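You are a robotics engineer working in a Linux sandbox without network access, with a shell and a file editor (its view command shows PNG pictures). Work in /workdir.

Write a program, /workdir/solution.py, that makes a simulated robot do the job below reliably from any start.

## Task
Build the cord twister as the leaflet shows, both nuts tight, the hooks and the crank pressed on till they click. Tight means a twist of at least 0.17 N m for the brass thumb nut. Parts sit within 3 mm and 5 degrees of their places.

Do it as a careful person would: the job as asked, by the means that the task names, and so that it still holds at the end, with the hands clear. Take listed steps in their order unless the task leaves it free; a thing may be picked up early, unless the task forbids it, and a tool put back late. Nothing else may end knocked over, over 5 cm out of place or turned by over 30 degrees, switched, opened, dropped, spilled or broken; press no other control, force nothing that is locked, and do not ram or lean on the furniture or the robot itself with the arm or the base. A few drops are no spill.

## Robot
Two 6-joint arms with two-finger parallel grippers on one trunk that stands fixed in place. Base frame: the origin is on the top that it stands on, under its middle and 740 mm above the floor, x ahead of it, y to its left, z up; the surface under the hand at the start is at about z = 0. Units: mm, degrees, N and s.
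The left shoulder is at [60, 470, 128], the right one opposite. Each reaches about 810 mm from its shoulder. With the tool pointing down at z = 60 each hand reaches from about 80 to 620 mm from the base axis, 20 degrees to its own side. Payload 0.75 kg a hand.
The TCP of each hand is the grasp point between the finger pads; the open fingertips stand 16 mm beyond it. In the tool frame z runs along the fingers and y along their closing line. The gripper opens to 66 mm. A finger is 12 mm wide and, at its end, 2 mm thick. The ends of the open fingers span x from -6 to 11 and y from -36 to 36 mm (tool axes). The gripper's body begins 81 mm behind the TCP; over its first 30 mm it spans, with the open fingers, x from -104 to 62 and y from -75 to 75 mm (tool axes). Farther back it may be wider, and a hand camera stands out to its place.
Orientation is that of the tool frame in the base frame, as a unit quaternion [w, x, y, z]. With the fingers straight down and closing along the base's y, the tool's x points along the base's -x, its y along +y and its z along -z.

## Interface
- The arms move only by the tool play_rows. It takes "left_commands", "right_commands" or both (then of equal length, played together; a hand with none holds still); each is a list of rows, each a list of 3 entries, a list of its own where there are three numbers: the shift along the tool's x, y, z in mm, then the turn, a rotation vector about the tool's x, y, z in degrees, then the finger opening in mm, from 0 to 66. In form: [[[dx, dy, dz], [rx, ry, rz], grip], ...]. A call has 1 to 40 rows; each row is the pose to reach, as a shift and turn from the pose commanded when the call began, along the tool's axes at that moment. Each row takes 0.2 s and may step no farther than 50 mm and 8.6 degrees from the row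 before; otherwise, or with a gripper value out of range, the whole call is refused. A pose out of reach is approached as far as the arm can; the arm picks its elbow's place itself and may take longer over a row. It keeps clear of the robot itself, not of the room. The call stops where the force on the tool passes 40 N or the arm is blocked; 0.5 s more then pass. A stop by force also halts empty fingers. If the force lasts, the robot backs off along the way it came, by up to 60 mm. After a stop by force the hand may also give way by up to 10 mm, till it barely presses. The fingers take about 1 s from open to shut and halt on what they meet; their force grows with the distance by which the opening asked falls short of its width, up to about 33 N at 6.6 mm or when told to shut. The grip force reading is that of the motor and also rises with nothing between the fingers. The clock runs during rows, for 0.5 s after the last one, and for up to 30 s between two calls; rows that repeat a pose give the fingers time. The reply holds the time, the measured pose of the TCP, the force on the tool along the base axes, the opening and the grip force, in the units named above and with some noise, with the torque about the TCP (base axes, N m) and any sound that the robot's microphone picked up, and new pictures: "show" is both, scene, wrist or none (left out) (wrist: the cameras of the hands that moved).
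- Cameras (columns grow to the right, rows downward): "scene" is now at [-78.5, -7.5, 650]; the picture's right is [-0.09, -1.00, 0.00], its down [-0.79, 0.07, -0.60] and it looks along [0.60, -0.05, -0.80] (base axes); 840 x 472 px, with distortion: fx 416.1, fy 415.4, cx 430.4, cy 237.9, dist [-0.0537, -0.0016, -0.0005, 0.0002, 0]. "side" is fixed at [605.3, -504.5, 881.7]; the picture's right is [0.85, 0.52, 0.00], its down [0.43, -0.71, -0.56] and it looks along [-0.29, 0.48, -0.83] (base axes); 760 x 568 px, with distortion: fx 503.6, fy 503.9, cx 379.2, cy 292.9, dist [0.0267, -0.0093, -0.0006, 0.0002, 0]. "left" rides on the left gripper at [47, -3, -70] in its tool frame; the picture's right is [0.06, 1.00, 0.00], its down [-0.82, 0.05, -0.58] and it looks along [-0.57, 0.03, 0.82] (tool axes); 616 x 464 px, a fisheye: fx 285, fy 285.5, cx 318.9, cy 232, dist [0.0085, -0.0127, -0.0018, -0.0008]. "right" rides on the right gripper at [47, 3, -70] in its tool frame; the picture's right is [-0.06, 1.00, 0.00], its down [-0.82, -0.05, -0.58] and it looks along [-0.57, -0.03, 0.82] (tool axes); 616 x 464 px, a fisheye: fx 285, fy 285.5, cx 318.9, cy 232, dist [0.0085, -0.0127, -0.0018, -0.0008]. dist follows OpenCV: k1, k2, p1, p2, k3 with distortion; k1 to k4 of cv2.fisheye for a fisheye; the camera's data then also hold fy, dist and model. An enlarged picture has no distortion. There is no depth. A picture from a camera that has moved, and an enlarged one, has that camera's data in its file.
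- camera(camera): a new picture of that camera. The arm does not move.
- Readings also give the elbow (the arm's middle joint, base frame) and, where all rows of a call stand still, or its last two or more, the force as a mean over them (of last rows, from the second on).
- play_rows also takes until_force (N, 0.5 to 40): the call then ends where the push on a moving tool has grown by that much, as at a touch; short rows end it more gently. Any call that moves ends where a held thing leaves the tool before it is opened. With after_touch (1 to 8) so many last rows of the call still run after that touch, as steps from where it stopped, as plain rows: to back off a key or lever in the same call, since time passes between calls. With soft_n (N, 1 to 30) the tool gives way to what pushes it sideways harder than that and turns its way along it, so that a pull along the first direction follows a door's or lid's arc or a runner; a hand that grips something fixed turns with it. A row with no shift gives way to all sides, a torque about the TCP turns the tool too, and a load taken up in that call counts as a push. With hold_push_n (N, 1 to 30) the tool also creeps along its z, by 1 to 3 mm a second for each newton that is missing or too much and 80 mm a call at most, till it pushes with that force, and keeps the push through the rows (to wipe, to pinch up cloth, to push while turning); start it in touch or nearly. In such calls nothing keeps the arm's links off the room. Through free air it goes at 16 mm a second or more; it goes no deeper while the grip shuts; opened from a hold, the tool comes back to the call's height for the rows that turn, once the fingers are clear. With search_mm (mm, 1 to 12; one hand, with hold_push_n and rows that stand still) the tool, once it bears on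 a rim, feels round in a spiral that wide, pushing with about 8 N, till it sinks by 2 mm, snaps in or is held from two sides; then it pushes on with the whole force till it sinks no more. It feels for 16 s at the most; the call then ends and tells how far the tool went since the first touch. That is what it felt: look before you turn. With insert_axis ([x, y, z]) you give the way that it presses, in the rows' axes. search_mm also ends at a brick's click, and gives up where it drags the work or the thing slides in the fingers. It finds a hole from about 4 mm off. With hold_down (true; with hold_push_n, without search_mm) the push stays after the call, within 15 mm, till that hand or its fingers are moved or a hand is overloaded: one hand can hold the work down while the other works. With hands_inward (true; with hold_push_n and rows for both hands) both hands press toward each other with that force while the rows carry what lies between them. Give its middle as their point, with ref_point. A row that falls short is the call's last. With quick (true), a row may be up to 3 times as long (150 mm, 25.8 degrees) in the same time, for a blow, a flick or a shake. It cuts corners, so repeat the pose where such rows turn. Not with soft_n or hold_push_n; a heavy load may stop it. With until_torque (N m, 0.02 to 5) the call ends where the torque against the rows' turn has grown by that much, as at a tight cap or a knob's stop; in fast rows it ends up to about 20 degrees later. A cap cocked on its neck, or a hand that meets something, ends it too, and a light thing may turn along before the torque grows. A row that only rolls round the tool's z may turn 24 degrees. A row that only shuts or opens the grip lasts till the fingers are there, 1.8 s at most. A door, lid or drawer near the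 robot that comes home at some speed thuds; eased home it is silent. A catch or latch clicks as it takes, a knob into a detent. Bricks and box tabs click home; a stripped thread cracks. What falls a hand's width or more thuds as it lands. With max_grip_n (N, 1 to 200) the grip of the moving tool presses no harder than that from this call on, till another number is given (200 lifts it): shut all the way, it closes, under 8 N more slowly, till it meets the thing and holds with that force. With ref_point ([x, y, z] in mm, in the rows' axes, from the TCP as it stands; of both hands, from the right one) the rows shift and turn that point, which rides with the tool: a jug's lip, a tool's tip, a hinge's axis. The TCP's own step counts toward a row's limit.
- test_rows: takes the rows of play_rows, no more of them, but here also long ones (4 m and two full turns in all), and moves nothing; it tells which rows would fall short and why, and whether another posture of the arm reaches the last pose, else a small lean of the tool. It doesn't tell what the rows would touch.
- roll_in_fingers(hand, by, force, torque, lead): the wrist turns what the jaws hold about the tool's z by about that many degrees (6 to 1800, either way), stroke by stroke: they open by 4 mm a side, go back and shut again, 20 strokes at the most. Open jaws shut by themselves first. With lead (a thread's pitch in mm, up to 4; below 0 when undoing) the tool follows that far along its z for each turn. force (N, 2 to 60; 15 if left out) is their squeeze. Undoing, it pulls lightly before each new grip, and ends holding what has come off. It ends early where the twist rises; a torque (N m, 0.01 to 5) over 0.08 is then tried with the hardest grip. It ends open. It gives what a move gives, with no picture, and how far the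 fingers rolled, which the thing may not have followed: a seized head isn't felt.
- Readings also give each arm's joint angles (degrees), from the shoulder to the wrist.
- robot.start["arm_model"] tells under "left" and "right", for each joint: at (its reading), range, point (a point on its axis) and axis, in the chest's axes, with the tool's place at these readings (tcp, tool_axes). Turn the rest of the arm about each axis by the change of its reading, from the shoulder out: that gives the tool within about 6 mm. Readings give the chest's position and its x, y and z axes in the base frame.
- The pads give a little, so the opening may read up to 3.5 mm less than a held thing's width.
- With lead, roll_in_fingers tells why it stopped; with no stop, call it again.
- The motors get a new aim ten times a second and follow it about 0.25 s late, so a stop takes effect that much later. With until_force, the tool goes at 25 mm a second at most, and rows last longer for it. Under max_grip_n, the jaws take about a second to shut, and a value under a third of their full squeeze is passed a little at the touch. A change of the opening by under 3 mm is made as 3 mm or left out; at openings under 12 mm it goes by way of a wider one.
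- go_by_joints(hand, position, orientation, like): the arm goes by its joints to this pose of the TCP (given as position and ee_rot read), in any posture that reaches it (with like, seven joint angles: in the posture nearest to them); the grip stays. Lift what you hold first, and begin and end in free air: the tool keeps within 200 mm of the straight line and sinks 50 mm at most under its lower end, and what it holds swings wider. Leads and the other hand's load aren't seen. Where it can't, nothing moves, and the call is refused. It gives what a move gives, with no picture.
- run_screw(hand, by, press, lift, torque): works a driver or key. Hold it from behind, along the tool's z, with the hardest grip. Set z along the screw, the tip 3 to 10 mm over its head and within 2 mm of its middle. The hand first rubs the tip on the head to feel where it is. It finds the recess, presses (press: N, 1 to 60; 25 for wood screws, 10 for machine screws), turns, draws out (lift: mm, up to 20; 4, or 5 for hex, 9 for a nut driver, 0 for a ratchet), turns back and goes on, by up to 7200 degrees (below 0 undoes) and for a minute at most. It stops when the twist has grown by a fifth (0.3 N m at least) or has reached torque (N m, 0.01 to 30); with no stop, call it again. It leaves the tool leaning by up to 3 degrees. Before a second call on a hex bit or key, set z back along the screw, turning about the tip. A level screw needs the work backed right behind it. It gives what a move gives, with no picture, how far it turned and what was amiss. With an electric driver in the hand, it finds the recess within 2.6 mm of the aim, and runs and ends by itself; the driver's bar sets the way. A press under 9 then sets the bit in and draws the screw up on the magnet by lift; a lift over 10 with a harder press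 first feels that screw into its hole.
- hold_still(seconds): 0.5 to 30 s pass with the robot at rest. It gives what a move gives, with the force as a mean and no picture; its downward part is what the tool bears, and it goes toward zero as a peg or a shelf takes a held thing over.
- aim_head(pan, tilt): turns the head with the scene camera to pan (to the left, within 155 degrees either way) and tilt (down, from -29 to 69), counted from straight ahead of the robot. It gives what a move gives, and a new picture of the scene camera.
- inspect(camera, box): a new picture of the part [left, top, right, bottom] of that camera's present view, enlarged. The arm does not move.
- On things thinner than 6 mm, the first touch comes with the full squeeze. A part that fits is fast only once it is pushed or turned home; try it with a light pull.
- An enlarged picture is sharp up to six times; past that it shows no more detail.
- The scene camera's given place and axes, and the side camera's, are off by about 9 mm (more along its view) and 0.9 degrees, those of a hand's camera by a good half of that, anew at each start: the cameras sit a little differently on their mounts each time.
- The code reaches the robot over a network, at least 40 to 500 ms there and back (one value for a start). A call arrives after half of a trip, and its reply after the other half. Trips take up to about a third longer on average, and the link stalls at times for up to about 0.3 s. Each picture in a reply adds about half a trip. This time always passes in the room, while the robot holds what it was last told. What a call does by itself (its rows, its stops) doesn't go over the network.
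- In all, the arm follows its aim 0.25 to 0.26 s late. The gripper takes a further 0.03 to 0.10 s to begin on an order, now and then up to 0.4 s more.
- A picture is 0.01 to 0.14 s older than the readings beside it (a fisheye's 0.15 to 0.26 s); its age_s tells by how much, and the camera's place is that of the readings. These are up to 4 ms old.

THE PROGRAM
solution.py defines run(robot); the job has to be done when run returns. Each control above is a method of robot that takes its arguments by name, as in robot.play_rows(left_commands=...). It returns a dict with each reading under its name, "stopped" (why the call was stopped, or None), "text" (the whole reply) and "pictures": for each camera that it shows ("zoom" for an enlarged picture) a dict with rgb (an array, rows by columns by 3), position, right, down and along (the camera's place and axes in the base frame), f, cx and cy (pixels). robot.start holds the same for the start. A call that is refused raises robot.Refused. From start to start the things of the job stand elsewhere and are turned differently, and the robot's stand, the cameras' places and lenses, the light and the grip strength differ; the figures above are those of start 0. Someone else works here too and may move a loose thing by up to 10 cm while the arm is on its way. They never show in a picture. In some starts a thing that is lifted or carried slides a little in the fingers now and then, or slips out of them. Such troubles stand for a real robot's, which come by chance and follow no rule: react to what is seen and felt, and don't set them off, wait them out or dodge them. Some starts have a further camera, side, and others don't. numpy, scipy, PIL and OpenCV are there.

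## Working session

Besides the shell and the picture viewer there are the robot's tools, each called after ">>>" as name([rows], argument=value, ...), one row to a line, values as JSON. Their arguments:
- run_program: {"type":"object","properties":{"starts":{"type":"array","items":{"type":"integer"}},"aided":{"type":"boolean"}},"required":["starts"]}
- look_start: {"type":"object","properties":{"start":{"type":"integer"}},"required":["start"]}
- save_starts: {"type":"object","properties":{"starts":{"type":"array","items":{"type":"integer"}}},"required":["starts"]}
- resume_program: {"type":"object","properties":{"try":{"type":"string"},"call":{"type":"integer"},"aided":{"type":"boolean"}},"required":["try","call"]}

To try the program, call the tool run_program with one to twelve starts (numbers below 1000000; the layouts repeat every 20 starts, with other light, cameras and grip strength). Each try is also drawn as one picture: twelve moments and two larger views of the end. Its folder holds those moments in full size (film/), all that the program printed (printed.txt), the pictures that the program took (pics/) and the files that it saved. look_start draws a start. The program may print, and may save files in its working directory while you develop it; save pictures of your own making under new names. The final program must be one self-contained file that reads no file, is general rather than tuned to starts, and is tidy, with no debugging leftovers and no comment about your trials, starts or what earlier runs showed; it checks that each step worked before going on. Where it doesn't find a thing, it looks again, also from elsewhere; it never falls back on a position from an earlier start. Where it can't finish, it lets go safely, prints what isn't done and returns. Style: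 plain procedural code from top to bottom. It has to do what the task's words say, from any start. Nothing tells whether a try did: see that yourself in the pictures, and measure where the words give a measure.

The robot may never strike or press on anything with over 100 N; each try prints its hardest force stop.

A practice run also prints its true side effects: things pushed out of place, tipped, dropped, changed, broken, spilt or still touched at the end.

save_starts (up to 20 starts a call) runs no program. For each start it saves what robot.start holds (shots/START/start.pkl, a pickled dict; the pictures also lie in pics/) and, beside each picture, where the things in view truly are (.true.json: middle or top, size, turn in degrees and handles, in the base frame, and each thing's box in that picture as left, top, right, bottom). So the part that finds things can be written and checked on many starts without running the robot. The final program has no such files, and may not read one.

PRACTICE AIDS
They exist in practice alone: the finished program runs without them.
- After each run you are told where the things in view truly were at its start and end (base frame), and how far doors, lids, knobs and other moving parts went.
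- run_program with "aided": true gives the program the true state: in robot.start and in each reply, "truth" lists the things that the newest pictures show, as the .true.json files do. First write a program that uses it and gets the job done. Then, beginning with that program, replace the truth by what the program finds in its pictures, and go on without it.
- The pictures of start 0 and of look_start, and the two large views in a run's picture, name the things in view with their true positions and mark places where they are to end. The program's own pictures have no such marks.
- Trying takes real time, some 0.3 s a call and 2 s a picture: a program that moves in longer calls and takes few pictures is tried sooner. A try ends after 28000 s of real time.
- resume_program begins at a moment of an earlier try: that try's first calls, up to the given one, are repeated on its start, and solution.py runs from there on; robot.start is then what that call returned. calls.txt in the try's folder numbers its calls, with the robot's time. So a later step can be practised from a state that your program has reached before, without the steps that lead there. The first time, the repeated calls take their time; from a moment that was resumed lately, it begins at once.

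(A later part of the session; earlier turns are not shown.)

```bash
cd /workdir && cat src/00* src/10* src/15*
```

```text
from types import SimpleNamespace

import cv2
import numpy as np
from scipy.optimize import least_squares
from scipy.spatial.transform import Rotation

# ---------------------------------------------------------------- geometry

EX, EY, EZ = np.eye(3)
inv = np.linalg.inv
norm = np.linalg.norm


def rot(vector):
    """Rotation matrix of a rotation vector in degrees."""
    return cv2.Rodrigues(np.radians(np.asarray(vector, float)))[0]


def rotvec(R):
    return Rotation.from_matrix(R).as_rotvec(degrees=True)


def pose(p=(0, 0, 0), R=np.eye(3)):
    T = np.eye(4)
    T[:3, :3], T[:3, 3] = R, p
    return T


def twist(x):
    return pose(x[:3], rot(x[3:]))


def untwist(T):
    return np.r_[T[:3, 3], rotvec(T[:3, :3])]


def apply(T, points):
    return np.asarray(points, float) @ T[:3, :3].T + T[:3, 3]


def unit(v):
    return v / np.maximum(norm(v, axis=-1, keepdims=True), 1e-12)


def wrap(angle, period=360.0):
    return (angle + period / 2) % period - period / 2


def heading(v):
    return np.degrees(np.arctan2(v[1], v[0]))


def angle_between(a, b):
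    return np.degrees(np.arctan2(norm(np.cross(a, b)), np.dot(a, b)))


def angle_about(axis, a, b):
    return np.degrees(np.arctan2(np.cross(a, b) @ axis, a @ b - (a @ axis) * (b @ axis)))


def turn_onto(a, b):
    """The smallest rotation that takes direction a to direction b."""
    return rot(unit(np.cross(a, b)) * angle_between(a, b))


def orthonormal(columns):
    u, _, v = np.linalg.svd(np.array(columns, float).T)
    return u @ v


def flat_pose(x, y, z=0.0, yaw=0.0):
    return pose((x, y, z), rot(EZ * yaw))


def shifted(T, offset):
    return pose(T[:3, 3] + offset, T[:3, :3])


def blend(A, B, s):
    turn = rotvec(A[:3, :3].T @ B[:3, :3])
    return pose(A[:3, 3] + s * (B[:3, 3] - A[:3, 3]), A[:3, :3] @ rot(s * turn))


def downward(yaw, pitch=0.0):
    """Hand pointing down, its camera on the side `yaw`; pitch lowers the camera's side."""
    return rot(EZ * yaw) @ rot(EY * pitch) @ np.diag([1.0, -1.0, -1.0])



# ---------------------------------------------------------------- shapes
# A shape is a list of layers: convex pieces, and the colour channel in which they are bright.
# Each layer hides those before it; one without a channel does nothing else.

def ring(radius, z, x=0.0, y=0.0, count=24):
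    angles = np.arange(count) * 2 * np.pi / count
    return np.stack([x + radius * np.cos(angles), y + radius * np.sin(angles), np.full(count, z)], 1)


def cylinder(radius, low, high, x=0.0, y=0.0):
    return np.vstack([ring(radius, low, x, y), ring(radius, high, x, y)])


def box(xs, ys, zs):
    return np.array([[x, y, z] for x in xs for y in ys for z in zs], float)


def lathe(profile, x=0.0, y=0.0):
    return np.vstack([ring(radius, z, x, y) for radius, z in profile])


def gear(teeth):
    hub = 1.25 * teeth - 2.9
    tooth = np.vstack([box((hub - 1, hub + 2.2), (-1.7, 1.7), (2, 10)), box((hub - 1, hub + 5.2), (-0.3, 0.3), (0, 12))])
    return [cylinder(hub, 0, 12)] + [tooth @ rot(EZ * 360 * k / teeth).T for k in range(teeth)]


def knurl(count, profile):
    ridge = np.array([rot(EZ * side * 180 / count) @ [radius * (0.93 if side else 1), 0, z]
                      for radius, z in profile for side in (-1, 0, 1)])
    return [lathe([(0.93 * radius, z) for radius, z in profile])] + [ridge @ rot(EZ * 360 * k / count).T for k in range(count)]


def lattice(xs, ys, zs, spacing=14):
    return box(*(np.linspace(low, high, int((high - low) / spacing) + 2) for low, high in (xs, ys, zs)))


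WHITE_PINS = [(-45.0, 0.0), (15.8, 0.0)]
HOOK_PINS = [(-60.2, 26.33), (-60.2, -26.33), (-14.6, 0.0)]
CRANK_PIN = (53.7, 0.0)
PINS = WHITE_PINS + HOOK_PINS + [CRANK_PIN]
POSTS = [(-106.0, 0.0), (114.0, 0.0)]
WASHER_TOP, PIN_TOP, POST_TOP, PLATE_TOP, THREAD_START, STUD_TOP = 18.0, 29.0, 31.5, 37.5, 43.5, 52.0

SLAB = np.vstack([box((-129.6, 129.6), (-57.5, 57.5), (1, 14.3)), box((-127, 127), (-55, 55), (17,))])
BED = [([SLAB], "bed"),
       ([ring(9.2, WASHER_TOP, *p) for p in PINS] + [ring(8.1, POST_TOP, *p) for p in POSTS], "not blue"),
       ([cylinder(3.5, 18, PIN_TOP, *p) for p in PINS] + [cylinder(4, POST_TOP, STUD_TOP, *p) for p in POSTS], None)]
BED_COLUMNS = ([(x, 0, 58, 17) for x in range(-80, 81, 40)] + [(*p, 3, PIN_TOP) for p in PINS]
               + [(*p, 8, POST_TOP) for p in POSTS] + [(*p, 3, STUD_TOP) for p in POSTS])

SHAFT = lathe([(4, 12), (4, 32), (2, 34)])
CRANK_ARM = np.vstack([box((5, 36), (-5, 5), (14, 18)), box((5, 35), (-6, 6), (14, 18)), box((5, 35), (-5, 5), (13, 19))])

# A kind of part, in a frame at the bottom of its bore:
#   columns  upright cylinders (x, y, radius, top) that hold it
#   middle   the middle of what is seen of it, and size its extent
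#   period   the turn after which it looks the same (0: it is round)
#   grip     where the fingertips take it, width what they read there, opening how far they open
#   entry    the height at which its bore meets its pin, and seat where it ends

WHITE_GEAR = SimpleNamespace(
    name="white gear", shape=[(gear(12), "any"), ([ring(3.25, 12)], "dark")], columns=[(0, 0, 17.5, 12)],
    middle=(0, 0, 9), size=35, period=30, grip=(0, 0, 3.5), width=32.2, opening=48, entry=PIN_TOP, seat=WASHER_TOP)
ORANGE_GEAR = SimpleNamespace(
    name="orange gear", shape=[(gear(12), "orange"), ([SHAFT], "any")], columns=[(0, 0, 17.5, 12), (0, 0, 4, 34)],
    middle=(0, 0, 9), size=35, period=30, grip=(0, 0, 15.5), width=6.4, opening=26, entry=PIN_TOP, seat=WASHER_TOP)
BLACK_GEAR = SimpleNamespace(
    name="black gear", shape=[(gear(18), "dark"), ([SHAFT], "any")], columns=[(0, 0, 25, 12), (0, 0, 4, 34)],
    middle=(0, 0, 9), size=50, period=20, grip=(0, 0, 15.5), width=6.4, opening=26, entry=PIN_TOP, seat=WASHER_TOP)
PLATE = SimpleNamespace(
    name="cover plate",
    shape=[([box((-118, 126), (-18.1, 18.1), (0, 6)), box((-80.3, -40.1), (-38.3, 38.3), (0, 6))], "any"),
           ([ring(4.75, 6, *p) for p in HOOK_PINS + [CRANK_PIN, POSTS[0]]] + [ring(3.7, 6, *POSTS[1])], "any")],
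    columns=[(x, 0, 18, 6) for x in range(-100, 109, 16)] + [(-60, 20, 20, 6), (-60, -20, 20, 6)],
    middle=(0, 0, 6), size=250, period=360, grip=(-3, 0, -2), width=35.2, opening=54, entry=STUD_TOP, seat=POST_TOP)
NUT = SimpleNamespace(
    name="thumb nut", shape=[(knurl(24, [(11.1, 4), (12, 5), (12, 13), (11.1, 14)]), "any"), ([ring(3.25, 14)], "dark")],
    columns=[(0, 0, 12, 14)],
    middle=(0, 0, 11), size=24, period=15, grip=(0, 0, 3.5), width=22.7, opening=38, entry=STUD_TOP, seat=THREAD_START)
HOOK = SimpleNamespace(
    name="hook", shape=[([lathe([(7, 0), (8, 1), (8, 18), (6, 20)])], "any"), ([ring(8, 18)], "any"),
                        ([ring(6, 20)], "any"), ([cylinder(0.85, 20, 25)], "any")],
    columns=[(0, 0, 8, 39)],
    middle=(0, 0, 10), size=26, period=0, grip=(0, 0, 12), width=14.5, opening=30, entry=STUD_TOP, seat=PLATE_TOP)
CRANK = SimpleNamespace(
    name="crank", shape=[([lathe([(8, 0), (9, 1), (9, 18), (7, 20)]), CRANK_ARM], "any"),
                         ([lathe([(5, 19), (7.5, 26), (7.5, 37.5), (6.8, 39.3), (5, 40)], 30)], "any")],
    columns=[(0, 0, 9, 20), (17, 0, 7, 19), (30, 0, 7.5, 40)],
    middle=(14, 0, 18), size=60, period=360, grip=(30, 0, 32), width=13.6, opening=28, entry=STUD_TOP, seat=PLATE_TOP)

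FINGER = np.array([[-39, 9.5, -100], [-5, 0, 0], [5, 0, 0], [5, 1.9, 0], [13.5, 21, -42], [17, 24, -53],
                   [17, 45, -58], [8, 90, -70], [-20, 90, -95]])
FINGER_EDGES = np.array([[[4.9, 0, 0], [-4.9, 0, 0]], [[-4.9, 0, 0], [-15.3, 2.9, -30]],
                         [[4.9, 1.9, 0], [8.2, 9.1, -16]]])
FINGER_POINTS = np.array([[x, y, -h] for h in (0, 4, 8, 13, 19, 26, 35, 46, 60, 75)
                          for x in np.linspace(-5 - 0.45 * h, 5 + 0.2 * h, 4) for y in (0.1 * h, 2 + 0.45 * h)])
HAND_BODY = np.vstack([lattice((-30, 20), (-76, 76), (-112, -88)), lattice((38, 58), (-12, 12), (-106, -88)),
                       lattice((-112, -60), (-28, 28), (-150, -111)), lattice((-40, 40), (-40, 40), (-250, -130), 45)])
```

```bash
cd /workdir && cat src/20* src/25* src/27*
```

```text
# ---------------------------------------------------------------- arms

JOINTS = [0, 1, 3, 4, 5, 6]
JOINT_LOW = np.array([-170, -95, 22, -170, 12, -168.0])
JOINT_HIGH = np.array([170, 67, 165, 170, 120, 168.0])
SHOULDER, ROLL = np.eye(6)[[1, 5]]
DITHER = np.array([0.75, 1.5, -1.2, 0.9, 1.2, 0.9])


def make_arm(robot, side):
    """An arm's chain at zero joint angles, its calibration and what it was last told."""
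    model = robot.start["arm_model"][side]
    chest = np.array(robot.start["chest position"])
    arm = SimpleNamespace(robot=robot, side=side, sign=1 if side == "left" else -1, opening=66.0,
                          points=np.array(model["point"])[JOINTS] + chest,
                          axes=unit(np.array(model["axis"])[JOINTS]),
                          home=pose(model["tcp"] + chest, orthonormal(model["tool_axes"])),
                          offsets=np.zeros(6), tips=pose((3.5, 0, 14.5)), white=np.ones(3), load=None)
    frames = joint_frames(arm, -np.array(model["at"])[JOINTS])
    arm.points = np.array([apply(T, p) for T, p in zip(frames, arm.points)])
    arm.axes = np.array([T[:3, :3] @ a for T, a in zip(frames, arm.axes)])
    arm.home = frames[-1] @ arm.home
    take_reading(arm, robot.start)
    arm.aim = arm.q.copy()
    arm.mount = arm.given_mount = inv(forward(arm, arm.q)) @ given_camera_pose(robot.start["pictures"][side])
    return arm


def joint_frames(arm, q):
    frames, T = [], np.eye(4)
    for point, axis, angle in zip(arm.points, arm.axes, q):
        R = rot(axis * angle)
        T = T @ pose(point - R @ point, R)
        frames.append(T)
    return frames


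def forward(arm, q):
    return joint_frames(arm, q)[-1] @ arm.home


def inverse(arm, T):
    """Joint angles for a tool pose, elbow up and wrist unflipped; stretched if it is too far."""
    shoulder, elbow, wrist = arm.points[[1, 2, 4]]
    goal = apply(T @ inv(arm.home), wrist) - shoulder
    a, b = norm(elbow - shoulder), norm(wrist - elbow)
    q = np.zeros(6)
    q[0] = angle_about(arm.axes[0], np.cross(arm.axes[1], EZ), goal)
    bend = np.degrees(np.arccos(np.clip((goal @ goal - a * a - b * b) / (2 * a * b), -1, 1)))
    q[2] = bend - angle_about(arm.axes[2], elbow - shoulder, wrist - elbow)
    frames = joint_frames(arm, q)
    q[1] = angle_about(frames[0][:3, :3] @ arm.axes[1], apply(frames[2], wrist) - shoulder, goal)
    basis = orthonormal([arm.axes[3], arm.axes[4], np.cross(arm.axes[3], arm.axes[4])])
    rest = joint_frames(arm, q)[2][:3, :3].T @ T[:3, :3] @ arm.home[:3, :3].T
    q[3:] = Rotation.from_matrix(basis.T @ rest @ basis).as_euler("XYX", degrees=True)
    q[5] *= np.sign(arm.axes[3] @ arm.axes[5])
    return q


def take_reading(arm, reply):
    """Joint angles that best agree with both the joint readings and the tool's read pose."""
    w, x, y, z = reply[arm.side + "_ee_rot"]
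    read = pose(reply[arm.side + "_position"], Rotation.from_quat([x, y, z, w]).as_matrix())
    q = np.array(reply[arm.side + "_joint angles"])[JOINTS]
    back = inv(forward(arm, q))
    jacobian = np.array([untwist(back @ forward(arm, q + 0.01 * step)) / 0.01 for step in np.eye(6)]).T
    weight = np.repeat([1 / 0.08, 1 / 0.05], 3)
    arm.q = q + np.linalg.lstsq(np.vstack([jacobian * weight[:, None], np.eye(6) / 0.035]),
                                np.r_[untwist(back @ read) * weight, np.zeros(6)], rcond=None)[0]
    arm.width = reply[arm.side + "_grip_width"]
    arm.force = np.array(reply[arm.side + "_ft_force"])
    arm.reply = reply


def hand_pose(arm, q=None):
    """True pose of the hand: the tool's axes, with the origin midway between the fingertips."""
    return forward(arm, (arm.q if q is None else q) + arm.offsets) @ arm.tips


def joints_for(arm, H):
    return inverse(arm, H @ inv(arm.tips)) - arm.offsets


def joint_margin(arm, H):
    """Degrees that the joints have to spare at this hand pose; below zero it is out of reach."""
    q = joints_for(arm, H)
    return min((q - JOINT_LOW).min(), (JOINT_HIGH - q).min())


def play(arm, aims, **options):
    """Send the arm through these joint aims, a row each. False if it was stopped on the way."""
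    while len(aims):
        back = inv(forward(arm, arm.aim))
        count = min(40, len(aims))
        while count > 1 and np.abs(np.array(aims[:count]) - arm.aim).sum(1).max() > 170:
            count -= 1
        steps = [untwist(back @ forward(arm, q)) for q in aims[:count]]
        rows = [[s[:3].tolist(), s[3:].tolist(), float(arm.opening)] for s in steps]
        take_reading(arm, arm.robot.play_rows(**{arm.side + "_commands": rows}, **options))
        arm.aim, aims = np.array(aims[count - 1]), aims[count:]
        stopped = arm.reply["stopped"] or "out of reach" in arm.reply["text"]
        if stopped or "hold_push_n" in options or "soft_n" in options or np.abs(arm.aim - arm.q).max() > 4:
            arm.aim = arm.q.copy()
            return not stopped
    return True


def eased(count):
    """Fractions of a way that start and end gently."""
    ramp = np.minimum(np.minimum(np.arange(count) + 1, np.arange(count)[::-1] + 1), 3)
    return np.cumsum(ramp) / ramp.sum()


def reach_for(arm, q, point):
    """These joint angles with the first three changed so that the fingertips are at a point."""
    q = np.array(q)
    for _ in range(3):
        frames = joint_frames(arm, q + arm.offsets)
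        tips = (frames[-1] @ arm.home @ arm.tips)[:3, 3]
        slopes = np.radians([np.cross(T[:3, :3] @ axis, tips - apply(T, on_axis))
                             for T, axis, on_axis in zip(frames[:3], arm.axes, arm.points)]).T
        bend = max(np.linalg.solve(slopes, point - tips)[2], min(0, JOINT_LOW[2] - q[2]))
        q[:3] += np.r_[np.linalg.lstsq(slopes[:, :2], point - tips - bend * slopes[:, 2], rcond=None)[0], bend]
    return q


def line(arm, q0, q1, step=40.0):
    """Joint aims from q0 to q1: the fingertips keep to a straight line and the wrist turns evenly."""
    p0, p1 = hand_pose(arm, q0)[:3, 3], hand_pose(arm, q1)[:3, 3]
    count = int(max(norm(p1 - p0) / step, np.abs(q1 - q0).max() / 6)) + 1
    while True:
        aims = [reach_for(arm, q0 + s * (q1 - q0), p0 + s * (p1 - p0)) for s in eased(count + 2 * (count > 1))]
        tools = [forward(arm, q) for q in [q0] + aims]
        steps = np.array([untwist(inv(A) @ B) for A, B in zip(tools, tools[1:])])
        if norm(steps[:, :3], axis=1).max() < 45 and norm(steps[:, 3:], axis=1).max() < 7.5 or count > 150:
            return aims
        count += 1 + count // 8


def at_height(arm, q, height):
    """These joint angles with the shoulder alone turned so that the hand is at a height."""
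    q = np.array(q)
    for _ in range(3):
        here = hand_pose(arm, q)[2, 3]
        q += SHOULDER * (height - here) / (hand_pose(arm, q + SHOULDER)[2, 3] - here)
    return q


def raised(arm, q, height):
    """Joint angles for the hand lifted to a height: straight up where the arm can, else by its shoulder."""
    H = hand_pose(arm, q)
    if H[2, 3] >= height:
        return q
    H = shifted(H, EZ * (height - H[2, 3]))
    straight = joint_margin(arm, H) > 0 and np.abs(joints_for(arm, H) - q)[3:].max() < 40
    return joints_for(arm, H) if straight else at_height(arm, q, height)


# ---------------------------------------------------------------- moves

def set_opening(arm, opening, rows=3, **options):
    arm.opening = min(opening, 66.0)
    play(arm, [arm.aim] * rows, **options)


def close_fingers(arm, force=200):
    set_opening(arm, 0.0, 2, max_grip_n=force)


def lift(arm, by):
    return play(arm, line(arm, arm.aim, raised(arm, arm.aim, hand_pose(arm)[2, 3] + by), 12))


def roll(arm, angle, step, **options):
    """Turn the last joint alone. False if that was stopped."""
    turns = np.linspace(0, angle, min(40, int(abs(angle) / step) + 1) + 1)[1:]
    rows = [[[0, 0, 0], [0, 0, float(turn)], float(arm.opening)] for turn in turns]
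    take_reading(arm, arm.robot.play_rows(**{arm.side + "_commands": rows}, **options))
    arm.aim = arm.q.copy() if arm.reply["stopped"] else arm.aim + ROLL * angle
    return not arm.reply["stopped"]


def wobble(arm, centre, size, rows):
    """Friction leaves each joint somewhere near its aim; a dying wobble shakes it loose."""
    swings = [centre + size * (1 - i / rows) * (-1) ** i for i in range(rows)]
    return play(arm, line(arm, arm.aim, centre, 12) + swings + [centre])


def line_up(arm, H, gap, tolerance=0.7, points=((0, 0, 0),)):
    """Hover a gap above H, so that lowering the shoulder alone brings the hand's points onto it."""
    hover = at_height(arm, joints_for(arm, H), H[2, 3] + gap)

    def misses(q):
        landing = hand_pose(arm, at_height(arm, q, H[2, 3]))
        sideways = (apply(landing, points) - apply(H, points))[:, :2]
        return np.r_[sideways.ravel(), 0.4 * rotvec(landing[:3, :3] @ H[:3, :3].T)]

    trim = None
    for _ in range(14):
        if trim is None:
            if not wobble(arm, hover, DITHER, 20):
                return False
            arm.aim = arm.aim + 0.7 * (arm.q - arm.aim)
        elif not wobble(arm, arm.aim + np.r_[0, 0, 0, 0.75 * trim], np.array([0, 0, 0, 0.7, 0.9, 0.7]), 8):
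            return False
        miss = misses(arm.q)
        if norm(miss[:-3].reshape(-1, 2), axis=1).max() < tolerance and norm(miss[-3:]) < 0.6:
            break
        slopes = np.array([misses(arm.q + step) - miss for step in np.eye(6)[3:]]).T
        trim = np.linalg.lstsq(slopes, -miss, rcond=None)[0]
        if norm(miss + slopes @ trim) > 0.5 or norm(trim) > 3 or hand_pose(arm)[2, 3] < H[2, 3] + gap - 6:
            trim = None
    return True


def lower(arm, height, slack=2.0):
    """Lower the hand to a height by the shoulder alone, then stop pushing. False if something is in the way."""
    stuck = 0.5
    for _ in range(3):
        before = hand_pose(arm)[2, 3]
        if before < height + slack:
            break
        goal = arm.aim + at_height(arm, arm.q, height) - arm.q + stuck * SHOULDER
        if not play(arm, list(np.linspace(arm.aim, goal, int((before - height) / 3) + 2)[1:])):
            break
        stuck = 0.0
        if hand_pose(arm)[2, 3] > before - 0.5 and arm.aim[1] - arm.q[1] > 1.5:
            break
    play(arm, [arm.aim + SHOULDER * (arm.q - arm.aim - 0.2)])
    return hand_pose(arm)[2, 3] < height + slack + 1.5


def press(arm, force, rows=10, **options):
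    """Creep straight down till the hand pushes with a force."""
    axis = -forward(arm, arm.q + arm.offsets)[2, :3]
    return play(arm, [arm.aim] * rows, hold_push_n=force, insert_axis=axis.tolist(), **options)


# ---------------------------------------------------------------- room for the hand

TRUNK = (18, 0, 55, 900)
LOOSE_HEIGHT = 24.0


def obstacles(job):
    """Upright cylinders (x, y, radius, top) round the trunk and what has been built so far."""
    columns = [TRUNK]
    if job.bed is not None:
        for listed, T in [(BED_COLUMNS, np.eye(4))] + [(kind.columns, T) for kind, T in job.built]:
            columns += [(*apply(job.bed @ T, [x, y, 0])[:2], radius, T[2, 3] + top) for x, y, radius, top in listed]
    return np.array(columns, float)


def clearance(job, H, opening, columns, load=()):
    """The hand's distance from the columns, from the leaflet that leans behind the work and from loose things."""
    finger = FINGER_POINTS + [0, opening / 2, 0]
    x, y, z = apply(H, np.vstack([HAND_BODY, finger, finger * [1, -1, 1], *load])).T
    beside = np.hypot(x[:, None] - columns[:, 0], y[:, None] - columns[:, 1]) - columns[:, 2]
    leaflet = np.max([0.9 * (job.depth + 0.45 * z - x), np.abs(y) - 340, z - 280], 0)
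    return min(np.maximum(beside, z[:, None] - columns[:, 3]).min(), leaflet.min(), z[:len(HAND_BODY)].min() - LOOSE_HEIGHT)


def pose_cost(job, arm, H, opening, columns):
    """How awkward a hand pose is; infinite where it is out of reach or touches something."""
    q = joints_for(arm, H)
    margin = min((q - JOINT_LOW).min(), (JOINT_HIGH - q).min())
    room = clearance(job, H, opening, columns) if margin > 0 else -1
    if room < 0:
        return np.inf
    return 0.4 * max(0, 12 - margin) + 2 * max(0, 5 - room) + (abs(q[3]) + abs(q[5])) / 70


def travel(job, arm, H):
    """Up, across and down to a hand pose; where the direct way is tight, by a higher one nearer the trunk."""
    columns, goal = obstacles(job), joints_for(arm, H)
    load = [] if arm.load is None else [apply(arm.load.held, p) for p in hull(arm.load.kind)]
    hang = max([0] + [-(p @ H[2, :3]).min() for p in load])
    height = max(STUD_TOP, columns[1:, 3].max(initial=0)) + hang + 22
    routes = []
    for extra, depth in ((0, np.inf), (45, np.inf), (45, 390), (100, 300)):
        ends = [raised(arm, q, height + extra) for q in (arm.aim, goal)]
        drawn = [reach_for(arm, q, np.minimum(hand_pose(arm, q)[:3, 3], [depth, np.inf, np.inf])) for q in ends]
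        stops = [arm.aim, ends[0], *drawn, ends[1], goal]
        legs = [line(arm, a, b) if np.abs(a - b).max() > 0.01 else [] for a, b in zip(stops, stops[1:])]
        room = min([50] + [clearance(job, hand_pose(arm, q), arm.width, columns, load) for q in sum(legs[1:4], [])])
        routes.append((room, sum(legs, [])))
        if room > 12:
            break
    return play(arm, max(routes, key=lambda route: route[0])[1])


def park(job, arm):
    travel(job, arm, pose((230, arm.sign * 470, 200), downward(180)))


def hull(kind):
    return [cylinder(radius, 0, top, x, y) for x, y, radius, top in kind.columns]


def camera_at(arm, target, distance, yaw, pitch, lean):
    """The hand pose that shows a target in the clear part of the picture, above the fingers."""
    R = downward(yaw, pitch) @ rot(EX * lean)
    eye = (inv(arm.tips) @ arm.mount)[:3, 3]
    return pose(target - R @ (eye + distance * rot(-10 * EY) @ EZ), R)


def look_at(job, arm, target, distance, yaw=None, pitch=0.0, lean=0.0):
    """Take a picture of a target, from as near the wanted side as the arm gets; None if it cannot."""
    if yaw is None:
        yaw = heading(arm.points[1] - target)
    columns, options = obstacles(job), []
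    for turn in (0, -30, 30, -60, 60, -90, 90):
        for more in (0, 10, -10, 20, 30, 40):
            for farther in (0, 40):
                H = camera_at(arm, np.array(target, float), distance + farther, yaw + turn, pitch + more, lean)
                cost = pose_cost(job, arm, shifted(H, -12 * EZ), arm.width + 20, columns)
                options.append((cost + abs(turn) / 20 + abs(more) / 5 + farther / 8, H))
    cost, H = min(options, key=lambda option: option[0])
    return look(arm) if np.isfinite(cost) and (travel(job, arm, H) or travel(job, arm, H)) else None
```

```bash
cd /workdir && cat src/30* src/35*
```

```text
# ---------------------------------------------------------------- pictures

def given_camera_pose(picture):
    return pose(picture["position"], orthonormal([picture[k] for k in ("right", "down", "along")]))


def pixels(lens, points):
    """Pixels of points given in the camera's frame."""
    x, y, z = np.moveaxis(points @ lens.get("turn", np.eye(3)), -1, 0)
    if lens.get("model") == "fisheye":
        radius = np.hypot(x, y) + 1e-9
        angle = np.arctan2(radius, z)
        scale = angle * np.polyval(np.r_[lens["dist"][::-1], 1], np.minimum(angle ** 2, 2.2)) / radius
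    else:
        scale = 1 / np.maximum(z, 1e-3)
    return np.stack([lens["cx"] + lens["f"] * x * scale, lens["cy"] + lens.get("fy", lens["f"]) * y * scale], -1)


def rays(lens, uv):
    """Unit rays of pixels, in the camera's frame."""
    xy = (np.asarray(uv, float) - [lens["cx"], lens["cy"]]) / [lens["f"], lens.get("fy", lens["f"])]
    radius = norm(xy, axis=-1, keepdims=True) + 1e-9
    angle = np.arctan(radius)
    if lens.get("model") == "fisheye":
        for _ in range(6):
            angle = radius / np.polyval(np.r_[lens["dist"][::-1], 1], np.minimum(angle ** 2, 2.2))
    return np.concatenate([xy * np.sin(angle) / radius, np.cos(angle)], -1) @ lens.get("turn", np.eye(3)).T


def sample(image, uv):
    uv = np.asarray(uv, np.float32)
    grid = uv if uv.ndim == 3 else uv[:, None]
    values = cv2.remap(image, grid[..., 0], grid[..., 1], cv2.INTER_LINEAR, borderMode=cv2.BORDER_REPLICATE)
    return values if uv.ndim == 3 else values[:, 0]



def make_view(arm, picture):
    rgb = cv2.GaussianBlur(picture["rgb"].astype(np.float32), (0, 0), 0.6) / 255
    return SimpleNamespace(arm=arm, lens=picture, rgb=rgb, q=arm.q.copy(), width=arm.width, channels={}, mask=None)


def look(arm):
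    """A picture from the hand's camera, once the arm has come to rest."""
    take_reading(arm, arm.robot.hold_still(seconds=0.5))
    return make_view(arm, arm.robot.camera(camera=arm.side)["pictures"][arm.side])


def enlarged(view, picture):
    """An enlarged picture as a view of its own, at half size, in the frame of the view that it is from."""
    turn = given_camera_pose(view.lens)[:3, :3].T @ given_camera_pose(picture)[:3, :3]
    lens = dict(f=picture["f"] / 2, cx=picture["cx"] / 2 - 0.25, cy=picture["cy"] / 2 - 0.25, turn=turn)
    rgb = cv2.resize(picture["rgb"].astype(np.float32) / 255, None, fx=0.5, fy=0.5, interpolation=cv2.INTER_AREA)
    grid = np.stack(np.meshgrid(np.arange(rgb.shape[1]), np.arange(rgb.shape[0])), -1)
    mask = sample(free_mask(view), pixels(view.lens, rays(lens, grid)))
    mask = cv2.erode(mask, np.ones((5, 5)), borderValue=0)
    return SimpleNamespace(arm=view.arm, lens=lens, rgb=rgb, q=view.q, channels={}, mask=mask)


def zoom(view, point, size):
    """A closer view of what lies within size / 2 of a point; the arm must not have moved since the view."""
    local = apply(inv(camera_pose(view)), point)
    half = np.clip(size / 2 / norm(local) * view.lens["f"], 55, 200)
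    height, width = view.rgb.shape[:2]
    u, v = np.clip(pixels(view.lens, local), half, [width - 1 - half, height - 1 - half])
    reply = view.arm.robot.inspect(camera=view.arm.side, box=[int(u - half), int(v - half), int(u + half), int(v + half)])
    return enlarged(view, reply["pictures"]["zoom"])


def camera_pose(view):
    return forward(view.arm, view.q + view.arm.offsets) @ view.arm.mount


def channel(view, name):
    """How much each pixel looks like a material; an edge of it is a step of about one."""
    if name not in view.channels:
        r, g, b = np.moveaxis(view.rgb / view.arm.white, -1, 0)
        total = r + g + b + 0.15
        if name == "blue":
            value = np.clip((b - r) / total / 0.2, 0, 1.2)
        elif name == "not blue":
            value = (r - b) / 0.15
        elif name == "bed":
            value = (b - 2 * r) / 0.55
        elif name in ("orange", "red"):
            value = (r - 0.8 * g - 0.9 * b) / 0.4 if name == "orange" else (r - 1.45 * g) / 0.55
        elif name == "brass":
            value = (g - 1.7 * b) / 0.4
        elif name == "any":
            value = view.rgb / 0.35
        elif name == "dark":
            value = -np.minimum(view.rgb.max(2), 0.65) / 0.4
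        view.channels[name] = value.astype(np.float32)
    return view.channels[name]


def free_mask(view):
    """Pixels that show the room: neither the fingers nor the rim of the lens."""
    if view.mask is None:
        mask = np.zeros(view.rgb.shape[:2], np.uint8)
        cv2.circle(mask, (round(view.lens["cx"]), round(view.lens["cy"])), 300, 1, -1)
        for side in (1, -1):
            corners = apply(view.arm.fingers.pose, (FINGER + [0, view.width / 2, 0]) * [1, side, 1])
            border = np.vstack([np.linspace(a, b, 8) for a, b in zip(corners, np.roll(corners, -1, 0))])
            cv2.fillPoly(mask, [pixels(view.lens, border).round().astype(np.int32)], 0)
        view.mask = cv2.erode(mask, np.ones((5, 5)), borderValue=0)
    return view.mask


def outline(pieces, blockers, eye, spacing):
    """Points on the outline of a union of convex pieces as seen from eye, and its direction there."""
    facing = turn_onto(unit(unit(np.vstack(pieces) - eye).mean(0)), EZ)

    def flat(points):
        local = (points - eye) @ facing.T
        return local[:, :2] / np.maximum(local[:, 2:], 1.0)

    hulls = [p[cv2.convexHull(flat(p).astype(np.float32), returnPoints=False)[:, 0]] for p in pieces + blockers]
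    points, tangents, owners = [], [], []
    for index, hull in enumerate(hulls[:len(pieces)]):
        edges = np.roll(hull, -1, 0) - hull
        ends = np.cumsum(norm(edges, axis=1))
        along = np.arange(spacing / 2, ends[-1], spacing)
        edge = np.searchsorted(ends, along)
        points.append(hull[edge] + edges[edge] - unit(edges[edge]) * (ends[edge] - along)[:, None])
        tangents.append(unit(edges[edge]))
        owners.append(np.full(len(edge), index))
    points, tangents, owners = np.vstack(points), np.vstack(tangents), np.concatenate(owners)
    seen, where = np.ones(len(points), bool), flat(points)
    for index, hull in enumerate(hulls):
        corners = flat(hull)
        outward = unit((np.roll(corners, -1, 0) - corners)[:, ::-1] * [1, -1])
        distance = (where @ outward.T - (corners * outward).sum(1)).max(1)
        seen &= (owners == index) | (distance > (0.001 if index < len(pieces) else 0.008))
    return points[seen], tangents[seen]


def find_edges(image, uv, normals, reach):
    """How far along each normal the picture steps down most, and by how much."""
    steps = np.arange(-reach - 2, reach + 2.1, 0.5)
    line = uv[:, None] + normals[:, None] * steps[:, None]
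    across = normals[:, None, ::-1] * [1, -1]
    profile = sum(sample(image, line + k * across) for k in (-0.8, 0, 0.8)) / 3
    drop, steps = profile[:, :-4] - profile[:, 4:], steps[2:-2]
    drop = norm(drop, axis=2) if drop.ndim == 3 else drop
    best = np.clip((drop * np.exp(-0.35 * (steps / reach) ** 2)).argmax(1), 1, len(steps) - 2)
    before, peak, after = (drop[np.arange(len(uv)), best + k] for k in (-1, 0, 1))
    return steps[best] + 0.5 * np.clip(0.5 * (before - after) / np.minimum(before - 2 * peak + after, -1e-6), -1, 1), peak


def project_edges(view, T, points, tangents):
    """Pixels and outward normals of outline points, for a pose T in the camera's frame."""
    uv = pixels(view.lens, apply(T, points))
    along = unit(pixels(view.lens, apply(T, points + 0.05 * tangents)) - uv)
    return uv, along[:, ::-1] * [1, -1]


def fit_edges(view, edges_of, guess, spread, reaches, mask=None):
    """Refine a pose in the camera's frame till the edges that edges_of(pose) gives lie on the picture's."""
    T, prior = guess, inv(spread) if np.ndim(spread) == 2 else np.diag(1 / np.square(spread))
    magnification = view.lens["f"] / 285
    for reach in np.array(reaches) * magnification:
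        found = []
        for points, tangents, name in edges_of(T):
            uv, normals = project_edges(view, T, points, tangents)
            free = np.ones(len(uv), bool) if mask is None or not len(uv) else sample(mask, uv) > 0
            if free.any():
                points, uv, normals = points[free], uv[free], normals[free]
                shift, strength = find_edges(channel(view, name), uv, normals, reach)
                found.append((points, uv + normals * shift[:, None], normals, strength, np.full(len(uv), name)))
        if not found:
            return SimpleNamespace(pose=guess, information=np.zeros((6, 6)), support=0.0, count=0, layers={})
        points, targets, normals, strength, names = (np.concatenate(column) for column in zip(*found))
        for _ in range(4):
            errors = [((pixels(view.lens, apply(T @ twist(step), points)) - targets) * normals).sum(1)
                      for step in np.vstack([np.zeros(6), np.eye(6) * 0.01])]
            error, jacobian = errors[0], (np.array(errors[1:]) - errors[0]).T / 0.01
            scale = max(reach / 4, 0.5)
            weight = np.clip(strength / 0.2 - 0.4, 0, 1) / (1 + (error / scale) ** 2) / (2 * scale) ** 2
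            information = jacobian.T @ (jacobian * weight[:, None])
            T = T @ twist(-np.linalg.solve(information + prior,
                                           jacobian.T @ (error * weight) + prior @ untwist(inv(guess) @ T)))
        support = (np.abs(error) < max(1.0, 0.7 * magnification)) & (strength > 0.12)
    return SimpleNamespace(pose=T, information=information, support=support.mean(), count=int(support.sum()),
                           layers={name: support[names == name].mean() for name in set(names)})


def spread_about(T, frame, spread):
    """Covariance of a pose T that may be off by `spread` along and about the axes of another frame."""
    link = inv(T) @ frame
    slopes = np.array([untwist(link @ twist(0.01 * step) @ inv(link)) / 0.01 for step in np.eye(6)]).T
    return slopes @ np.diag(np.square(spread)) @ slopes.T


def track(view, shape, guess, spread, reaches, blockers=()):
    """Fit a shape's pose in the base frame to a view. Blockers are pieces in the base frame."""
    camera = camera_pose(view)

    def edges_of(T):
        eye = inv(T)[:3, 3]
        hiding, edges = [apply(inv(camera @ T), p) for p in blockers], []
        for pieces, name in shape[::-1]:
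            if np.ptp(pieces[0][:, 2]) == 0 and unit(eye - pieces[0][0])[2] < 0.25:
                continue
            if name:
                edges.append((*outline(pieces, hiding, eye, norm(eye) * 3 / view.lens["f"]), name))
            hiding += pieces
        return edges

    fit = fit_edges(view, edges_of, inv(camera) @ guess, spread, reaches, free_mask(view))
    fit.in_camera, fit.pose = fit.pose, camera @ fit.pose
    return fit


def from_above(views, name, height, area, cell):
    """A channel mapped onto the level plane at a height (rows along x); nan where no view shows it."""
    xs, ys = np.arange(area[0], area[1], cell), np.arange(area[2], area[3], cell)
    grid = np.stack([*np.meshgrid(xs, ys, indexing="ij"), np.full((len(xs), len(ys)), height)], -1)
    total, count = np.zeros(grid.shape[:2], np.float32), np.zeros(grid.shape[:2], np.float32)
    for view in views:
        uv = pixels(view.lens, apply(inv(camera_pose(view)), grid))
        free = sample(free_mask(view), uv) > 0
        total += sample(channel(view, name), uv) * free
        count += free
    return np.where(count > 0, total / np.maximum(count, 1), np.nan), grid


def match_outline(evidence, grid, pieces, yaws):
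    """The level pose at which pieces best cover the evidence (+1 for, -1 against), and the share covered."""
    cell = grid[1, 0, 0] - grid[0, 0, 0]
    half = int(max(norm(p[:, :2], axis=1).max() for p in pieces) / cell) + 4
    best = (-np.inf, None)
    for yaw in yaws:
        inside = np.zeros((2 * half + 1, 2 * half + 1), np.uint8)
        for piece in pieces:
            corners = (piece @ rot(EZ * yaw).T)[:, 1::-1] / cell + half
            cv2.fillConvexPoly(inside, cv2.convexHull(corners.round().astype(np.int32)), 1)
        kernel = (2.0 * inside - cv2.dilate(inside, np.ones((7, 7)))).astype(np.float32)
        score = cv2.filter2D(np.nan_to_num(evidence), -1, kernel, borderType=cv2.BORDER_CONSTANT) / np.abs(kernel).sum()
        cellwise = np.unravel_index(score.argmax(), score.shape)
        if score[cellwise] > best[0]:
            best = (score[cellwise], flat_pose(*grid[cellwise][:2], 0, yaw))
    return best[1], best[0]
```

```bash
cd /workdir && cat src/40* dev/log.py dev/t11.py
```

```text
# ---------------------------------------------------------------- calibration

FINGER_NOISE = (0.3, 0.3, 0.6, 0.3, 0.3, 0.3)
CALIBRATION_VIEWS = [(0, 0, 0, 190), (-80, 10, -15, 200), (80, 10, 15, 200), (0, 40, 0, 220), (-140, -20, 0, 220), (140, -20, 0, 220)]


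def measure_white(arm, view):
    """The camera's colour cast, from the bright and nearly grey table."""
    colours = view.rgb[::4, ::4].reshape(-1, 3)
    grey = colours[(colours.min(1) > 0.45) & (colours.max(1) < 0.96) & (colours.min(1) > 0.75 * colours.max(1))]
    arm.white = np.median(grey / grey.mean(1, keepdims=True), 0) if len(grey) > 200 else np.ones(3)


def sight_fingers(arm, views):
    """Where the fingertips are in the camera's frame. They are what stays dark in every view."""
    view = SimpleNamespace(arm=arm, lens=views[0].lens, channels={}, rgb=np.max([v.rgb for v in views], 0))
    points, tangents = [], []
    for side in (1, -1):
        for (a, b), way in zip((FINGER_EDGES + [0, views[0].width / 2, 0]) * [1, side, 1], (-1, -1, 1)):
            points.append(np.linspace(a, b, 14)[2:-2])
            tangents.append(np.tile(unit(b - a) * side * way, (10, 1)))
    points, tangents, nominal = np.vstack(points), np.vstack(tangents), inv(arm.given_mount) @ arm.tips
    shifts = np.stack(np.meshgrid(np.arange(-15, 16, 1.5), np.arange(-15, 16, 1.5), np.arange(-21, 22, 3)), -1)
    shifts = shifts.reshape(-1, 1, 3)
    normals = project_edges(view, nominal, points, tangents)[1]
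    uv, dark = pixels(view.lens, apply(nominal, points + shifts)), channel(view, "dark")
    score = (sample(dark, uv - 3 * normals) - sample(dark, uv + 3 * normals)).sum(1)
    return fit_edges(view, lambda T: [(points, tangents, "dark")], nominal @ pose(shifts[score.argmax(), 0]),
                     (4, 4, 4, 0.5, 0.5, 0.5), (6, 4, 3, 2, 2))


def whitener(information, noise):
    """Scales a pose error to unit variance, given a fit's information and the model's own noise."""
    return np.linalg.cholesky(inv(inv(information + 1e-6 * np.eye(6)) + np.diag(np.square(noise)))).T


def level(T):
    return flat_pose(T[0, 3], T[1, 3], 0, heading(T[:, 0]))


def solve_calibration(job):
    """Joint offsets, camera mounts and bed poses that explain all sightings; gives each sighting's misfit."""
    weights = [whitener(s.fit.information, (0.3, 0.3, 0.3, 0.12, 0.12, 0.12)) for s in job.sightings]
    finger_weights = [whitener(arm.fingers.information, FINGER_NOISE) for arm in job.arms]
    spread = np.r_[([3.0] * 6 + [6.0] * 3 + [0.5] * 3) * 2, [100, 100, 30] * len(job.beds)]
    beds = list(job.beds)

    def errors(x):
        for arm, values in zip(job.arms, x[:24].reshape(2, 12)):
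            arm.offsets, arm.mount = values[:6], arm.given_mount @ twist(values[6:])
        job.beds = [bed @ flat_pose(dx, dy, 0, turn) for bed, (dx, dy, turn) in zip(beds, x[24:].reshape(-1, 3))]
        seen = [w @ untwist(inv(camera_pose(s) @ s.fit.in_camera) @ job.beds[s.place])
                for w, s in zip(weights, job.sightings)]
        tips = [w @ untwist(inv(arm.mount @ arm.fingers.pose) @ arm.tips) for w, arm in zip(finger_weights, job.arms)]
        return np.r_[np.ravel(seen), np.ravel(tips), x / spread]

    start = np.concatenate([np.r_[arm.offsets, untwist(inv(arm.given_mount) @ arm.mount)] for arm in job.arms])
    result = least_squares(errors, np.r_[start, np.zeros(3 * len(beds))], loss="soft_l1", f_scale=2.0, ftol=1e-4)
    misfit = errors(result.x)[:6 * len(weights)]
    job.bed = job.beds[-1]
    return norm(misfit.reshape(-1, 6), axis=1)


def add_sighting(job, view, fit, moved=False):
    """Take a sighting of the bed into the calibration. One that does not fit means the bed has moved."""
    sighting = SimpleNamespace(arm=view.arm, q=view.q, fit=fit, place=len(job.beds) - 1)
    job.sightings.append(sighting)
    if moved or not job.beds or solve_calibration(job)[-1] > 15:
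        job.beds.append(level(camera_pose(view) @ fit.in_camera))
        sighting.place += 1
        solve_calibration(job)


def find_bed(view):
    """Search a view for the bed; of its two ends, the pattern of washers tells which is which."""
    blue, grid = from_above([view], "blue", 15, (20, 620, -330, 330), 4)
    guess, share = match_outline(np.clip(3 * blue - 1.3, -1, 1), grid, [SLAB], range(0, 180, 5))
    if share < 0.35:
        return None
    rough = track(view, BED[:1], guess, (20, 20, 20, 4, 4, 8), (20, 14, 9, 5, 3))
    fits = [track(view, BED, rough.pose @ flat_pose(0, 0, 0, yaw), (3, 3, 8, 3, 3, 2), (4, 3, 2, 2)) for yaw in (0, 180)]
    fit = max(fits, key=lambda f: f.layers.get("not blue", 0))
    return fit if fit.support > 0.6 and fit.layers.get("not blue", 0) > 0.5 else None



def calibrate(job):
    """Find the fingers in each hand's camera, then the arms' and cameras' errors from views of the bed."""
    views = []
    for arm in job.arms:
        for x, y, z, yaw in ((270, 60, 260, 180), (300, 120, 230, 125), (240, 110, 230, 235)):
            travel(job, arm, pose((x, y * arm.sign, z), downward(yaw)))
            views.append(look(arm))
        park(job, arm)
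        measure_white(arm, views[-3])
        arm.fingers = sight_fingers(arm, views[-3:])
        arm.mount = arm.tips @ inv(arm.fingers.pose)
    for view in views:
        sight_bed(job, view)
    for arm in job.arms:
        for target in ((330, 0), (200, 100 * arm.sign), (450, 100 * arm.sign)):
            if job.bed is None:
                sight_bed(job, look_at(job, arm, (*target, 15), 330))
        for turn, pitch, lean, distance in CALIBRATION_VIEWS * (job.bed is not None):
            target = job.bed[:3, 3] + EZ * WASHER_TOP
            sight_bed(job, look_at(job, arm, target, distance, heading(arm.points[1] - target) + turn, pitch, lean))
        park(job, arm)
    return all(sum(s.arm is arm for s in job.sightings) >= 4 for arm in job.arms)


def sight_bed(job, view):
    fit = view and find_bed(view)
    if fit:
        add_sighting(job, view, fit)
        job.depth = max(job.depth, apply(job.bed, SLAB)[:, 0].max() + 15)

# ---- development harness
import pickle as _pickle, sys as _sys, traceback as _tb
np.set_printoptions(precision=1, suppress=True, linewidth=200)
class Logger:
    def __init__(s, robot):
        s._r = robot; s.start = robot.start; s.Refused = robot.Refused; s.log = [("start", {}, robot.start)]; s.n = 0; s.truth = robot.start.get("truth")
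    def __getattr__(s, name):
        f = getattr(s._r, name)
        def call(**k):
            r = f(**k); s.n += 1; s.log.append((name, k, r))
            if r.get("truth"): s.truth = r["truth"]
            return r
        return call
    def save(s):
        _pickle.dump(s.log, open("log.pkl", "wb"))
def run(robot):
    robot = Logger(robot)
    try: main(robot)
    except Exception: print(_tb.format_exc()[-1500:])
    robot.save()
def thing(robot,name,k=0): return [t for t in robot.start["truth"] if name in t["name"]][k]
def txt(arm): return arm.reply["text"].split("time_s")[0].strip()[:400]
def save_state(job,name):
    r=job.arms[0].robot
    for a in job.arms: a.robot=None
    _pickle.dump(job,open(name,"wb"))
    for a in job.arms: a.robot=r
    print("STATE",name,"at call",r.n)
def load_state(robot,path):
    job=_pickle.load(open(path,"rb"))
    for a in job.arms: a.robot=robot
    return job
def zoom_at(arm,view,p,size=40):
    c=apply(inv(camera_pose(view)),p); uv=pixels(view.lens,c); h=max(52,size/2/norm(c)*285)
    b=[int(max(uv[0]-h,0)),int(max(uv[1]-h,0)),int(min(uv[0]+h,615)),int(min(uv[1]+h,463))]
    return arm.robot.inspect(camera=arm.side,box=b)["pictures"]["zoom"]
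def P(arm,label,H=None):
    h=hand_pose(arm); print(label,"z%.1f"%h[2,3],"" if H is None else "d%s"%(h[:3,3]-H[:3,3]),"F",arm.force,"w",arm.width,txt(arm))
def in_hand(arm,name,held,v=None,size=50,centre=(0,0,6),spread=(2,2,2,4,4,5)):
    v=v or look(arm); T=hand_pose(arm)@held
    f=track(zoom(v,apply(T,centre),size),SHAPES[name],T,spread,(8,5,3,2,1.2,1))
    new=inv(hand_pose(arm))@f.pose; print("held %.2f"%f.support,untwist(inv(held)@new),new[:3,3]); return new
def bed_now(job,v,blockers):
    b=track(v,BED,job.bed,(2,2,2,.3,.3,1),(4,3,2),blockers); print("bed %.2f"%b.support,b.count,untwist(inv(job.bed)@b.pose)); return b.pose
def roll(arm,angle,step,**o):
    n=int(abs(angle)/step)+1
    rows=[[[0,0,0],[0,0,float(a)],float(arm.opening)] for a in np.linspace(0,angle,n+1)[1:]]
    take_reading(arm,arm.robot.play_rows(**{arm.side+"_commands":rows},**o))
    arm.aim[5]+=angle
    if arm.reply["stopped"]: arm.aim=arm.q.copy()
def near(robot,name,p):
    t=min((t for t in robot.truth if name in t["name"]),key=lambda t:norm(np.array(t["centre"][:2])-p[:2])); return t["centre"],t["yaw"],t["tilt"]
def lying(p,yaw,roll,c): return pose(p,rot(EZ*yaw)@rot(EY*90)@rot(EZ*roll))@pose(-np.array(c))
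def snd(arm):
    t=arm.reply["text"]; return [l for l in t.split("\n") if not l.startswith(("left_","right_","chest","head","time_s"))]
def main(robot):
    import time; t0=time.time()
    job=SimpleNamespace(arms=[make_arm(robot,s) for s in ("left","right")],sightings=[],beds=[],bed=None,built=[],depth=470.0)
    for arm in job.arms: park(job,arm)
    ok=calibrate(job)
    print(ok,len(job.sightings),len(job.beds),solve_calibration(job).max().round(1),untwist(job.bed)[[0,1,5]],"t%.0f"%(time.time()-t0))
    save_state(job,"s1.pkl"); out=[]; T={}
    def keep(v,tag,**k):
        if v is None: print("none",tag); return
        for t in robot.truth: T[(t["name"],tuple(t["centre"]))]=t
        out.append(dict(tag=tag,side=v.arm.side,pic=v.lens,q=v.q,width=v.width,truth=robot.truth,**k))
    for arm in job.arms:
        T.clear()
        for x,y in ((270,300),(450,300),(100,220),(330,30)):
            keep(look_at(job,arm,(x,y*arm.sign,12),330,180),"survey")
        for (name,c),t in list(T.items()):
            if not any(n in name for n in (("gear",) if arm.sign>0 else ("nut","hook","crank","plate"))) or arm.sign<0 and "gear" in name: continue
            p=np.array([c[0]+3,c[1],14.]); job.depth=max(job.depth,p[0]+15)
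            v=look_at(job,arm,p,220 if "plate" in name else 150,None,5)
            keep(v,"close",name=name,centre=c,zoom=None if v is None or "plate" in name else zoom_at(arm,v,p,90 if "black" in name else 70))
        park(job,arm)
    _pickle.dump(out,open("data.pkl","wb")); robot.log=[]; print("t%.0f"%(time.time()-t0))
```

```bash
cd /workdir && ls runs/020_start12 runs/020_start12/pics | head -60; cat runs/020_start12/printed.txt; cat dbg.py mont.py; cat tmp/views.py
```

```text
runs/020_start12:
calls.txt
data.pkl
film
film.png
log.pkl
pics
printed.txt
s1.pkl
solution.py

runs/020_start12/pics:
000_left.json
000_left.png
000_right.json
000_right.png
000_scene.json
000_scene.png
000_side.json
000_side.png
010_left.json
010_left.png
014_left.json
014_left.png
018_left.json
018_left.png
026_right.json
026_right.png
029_right.json
029_right.png
033_right.json
033_right.png
041_left.json
041_left.png
045_left.json
045_left.png
052_left.json
052_left.png
058_left.json
058_left.png
062_left.json
062_left.png
065_left.json
065_left.png
075_right.json
075_right.png
082_right.json
082_right.png
087_right.json
087_right.png
092_right.json
092_right.png
095_right.json
095_right.png
101_left.json
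101_left.png
104_left.json
104_left.png
109_left.json
109_left.png
False 3 1 1.8 [-97.6   1.6 -34.9] t104
STATE s1.pkl at call 77
t248
from lib import *
from mont import mont
np.set_printoptions(precision=2,suppress=True,linewidth=200)
def draw(view,shape,T,scale=1,col=(0,255,0),im=None):
    if im is None: im=cv2.resize((np.clip(view.rgb,0,1)[...,::-1]*255).astype(np.uint8),None,fx=scale,fy=scale,interpolation=cv2.INTER_CUBIC)
    C=inv(camera_pose(view))@T; eye=inv(C)[:3,3]; hid=[]; m=free_mask(view)
    for ps,n in shape[::-1]:
        if np.ptp(ps[0][:,2])==0 and unit(eye-ps[0][0])[2]<.25: continue
        P=outline(ps,hid,eye,norm(eye)*3/view.lens["f"])[0] if n else []; hid=hid+ps
        if not len(P): continue
        uv=pixels(view.lens,apply(C,P)); ok=sample(m,uv)>0
        for p in uv[ok]: cv2.circle(im,tuple(((p+.5)*scale-.5).round().astype(int)),0 if scale<1.5 else 1,col,-1)
    return im
def tilt(T): return round(angle_between(T[:3,2],EZ),1)
import sys,cv2,numpy as np,glob,os
def mont(files,out,cols=3,w=None):
    ims=[]
    for f in files:
        im=cv2.imread(f) if isinstance(f,str) else f
        if w: im=cv2.resize(im,(w,int(im.shape[0]*w/im.shape[1])),interpolation=cv2.INTER_AREA)
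        if isinstance(f,str): cv2.putText(im,os.path.basename(f)[:-4],(4,16),cv2.FONT_HERSHEY_SIMPLEX,0.55,(0,255,0),2)
        ims.append(im)
    H=max(i.shape[0] for i in ims);W=max(i.shape[1] for i in ims)
    rows=(len(ims)+cols-1)//cols
    M=np.zeros((rows*H,cols*W,3),np.uint8)
    for k,i in enumerate(ims):
        M[k//cols*H:k//cols*H+i.shape[0],k%cols*W:k%cols*W+i.shape[1]]=i
    cv2.imwrite(out,M)
if __name__=="__main__":
    out,cols,w=sys.argv[1],int(sys.argv[2]),int(sys.argv[3])
    mont(sys.argv[4:],out,cols,w or None)
from dbg import *
import pickle
def views_of(run,state,side=None):
    job=pickle.load(open(state,'rb')); arms={a.side:a for a in job.arms}
    out=[]
    for c,k,r in pickle.load(open(f'runs/{run}/log.pkl','rb')):
        if c in('hold_still','play_rows'):
            for a in job.arms: take_reading(a,r)
        if c=='camera' and k['camera'] in arms: v=make_view(arms[k['camera']],r['pictures'][k['camera']]); v.hand=hand_pose(v.arm); v.truth=r.get('truth'); v.zoom=None; out.append(v)
        if c=='inspect': v.zoom=enlarged(v,r['pictures']['zoom']); v.zoom.hand=v.hand
    return job,out
def ortho(z,T,half=20,cell=.08):
    xs=np.arange(-half,half,cell)
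    g=apply(T,np.stack([*np.meshgrid(xs,xs,indexing='ij'),np.zeros((len(xs),len(xs)))],-1))
    im=sample(z.rgb,pixels(z.lens,apply(inv(camera_pose(z)),g)))
    im=(np.clip(im[...,::-1],0,1)*255).astype(np.uint8).copy()
    for t in range(-half,half+1,2):
        c=int((t+half)/cell); n=14 if t%10==0 else 7; cv2.line(im,(c,0),(c,n),(255,0,0)); cv2.line(im,(0,c),(n,c),(255,0,0))
    return im
def lying(p,yaw,roll,c): return pose(p,rot(EZ*yaw)@rot(EY*90)@rot(EZ*roll))@pose(-np.array(c))
def closeups():
    job=pickle.load(open("runs/011_start0/s1.pkl","rb")); C=pickle.load(open("runs/011_start0/close.pkl","rb")); out=[]
    for n,p,ai,v,z in C:
        v.arm=job.arms[ai]; v.channels={}; v.mask=None; v.zoom=enlarged(v,z); v.p=p; v.name=n; out.append(v)
    return out
```

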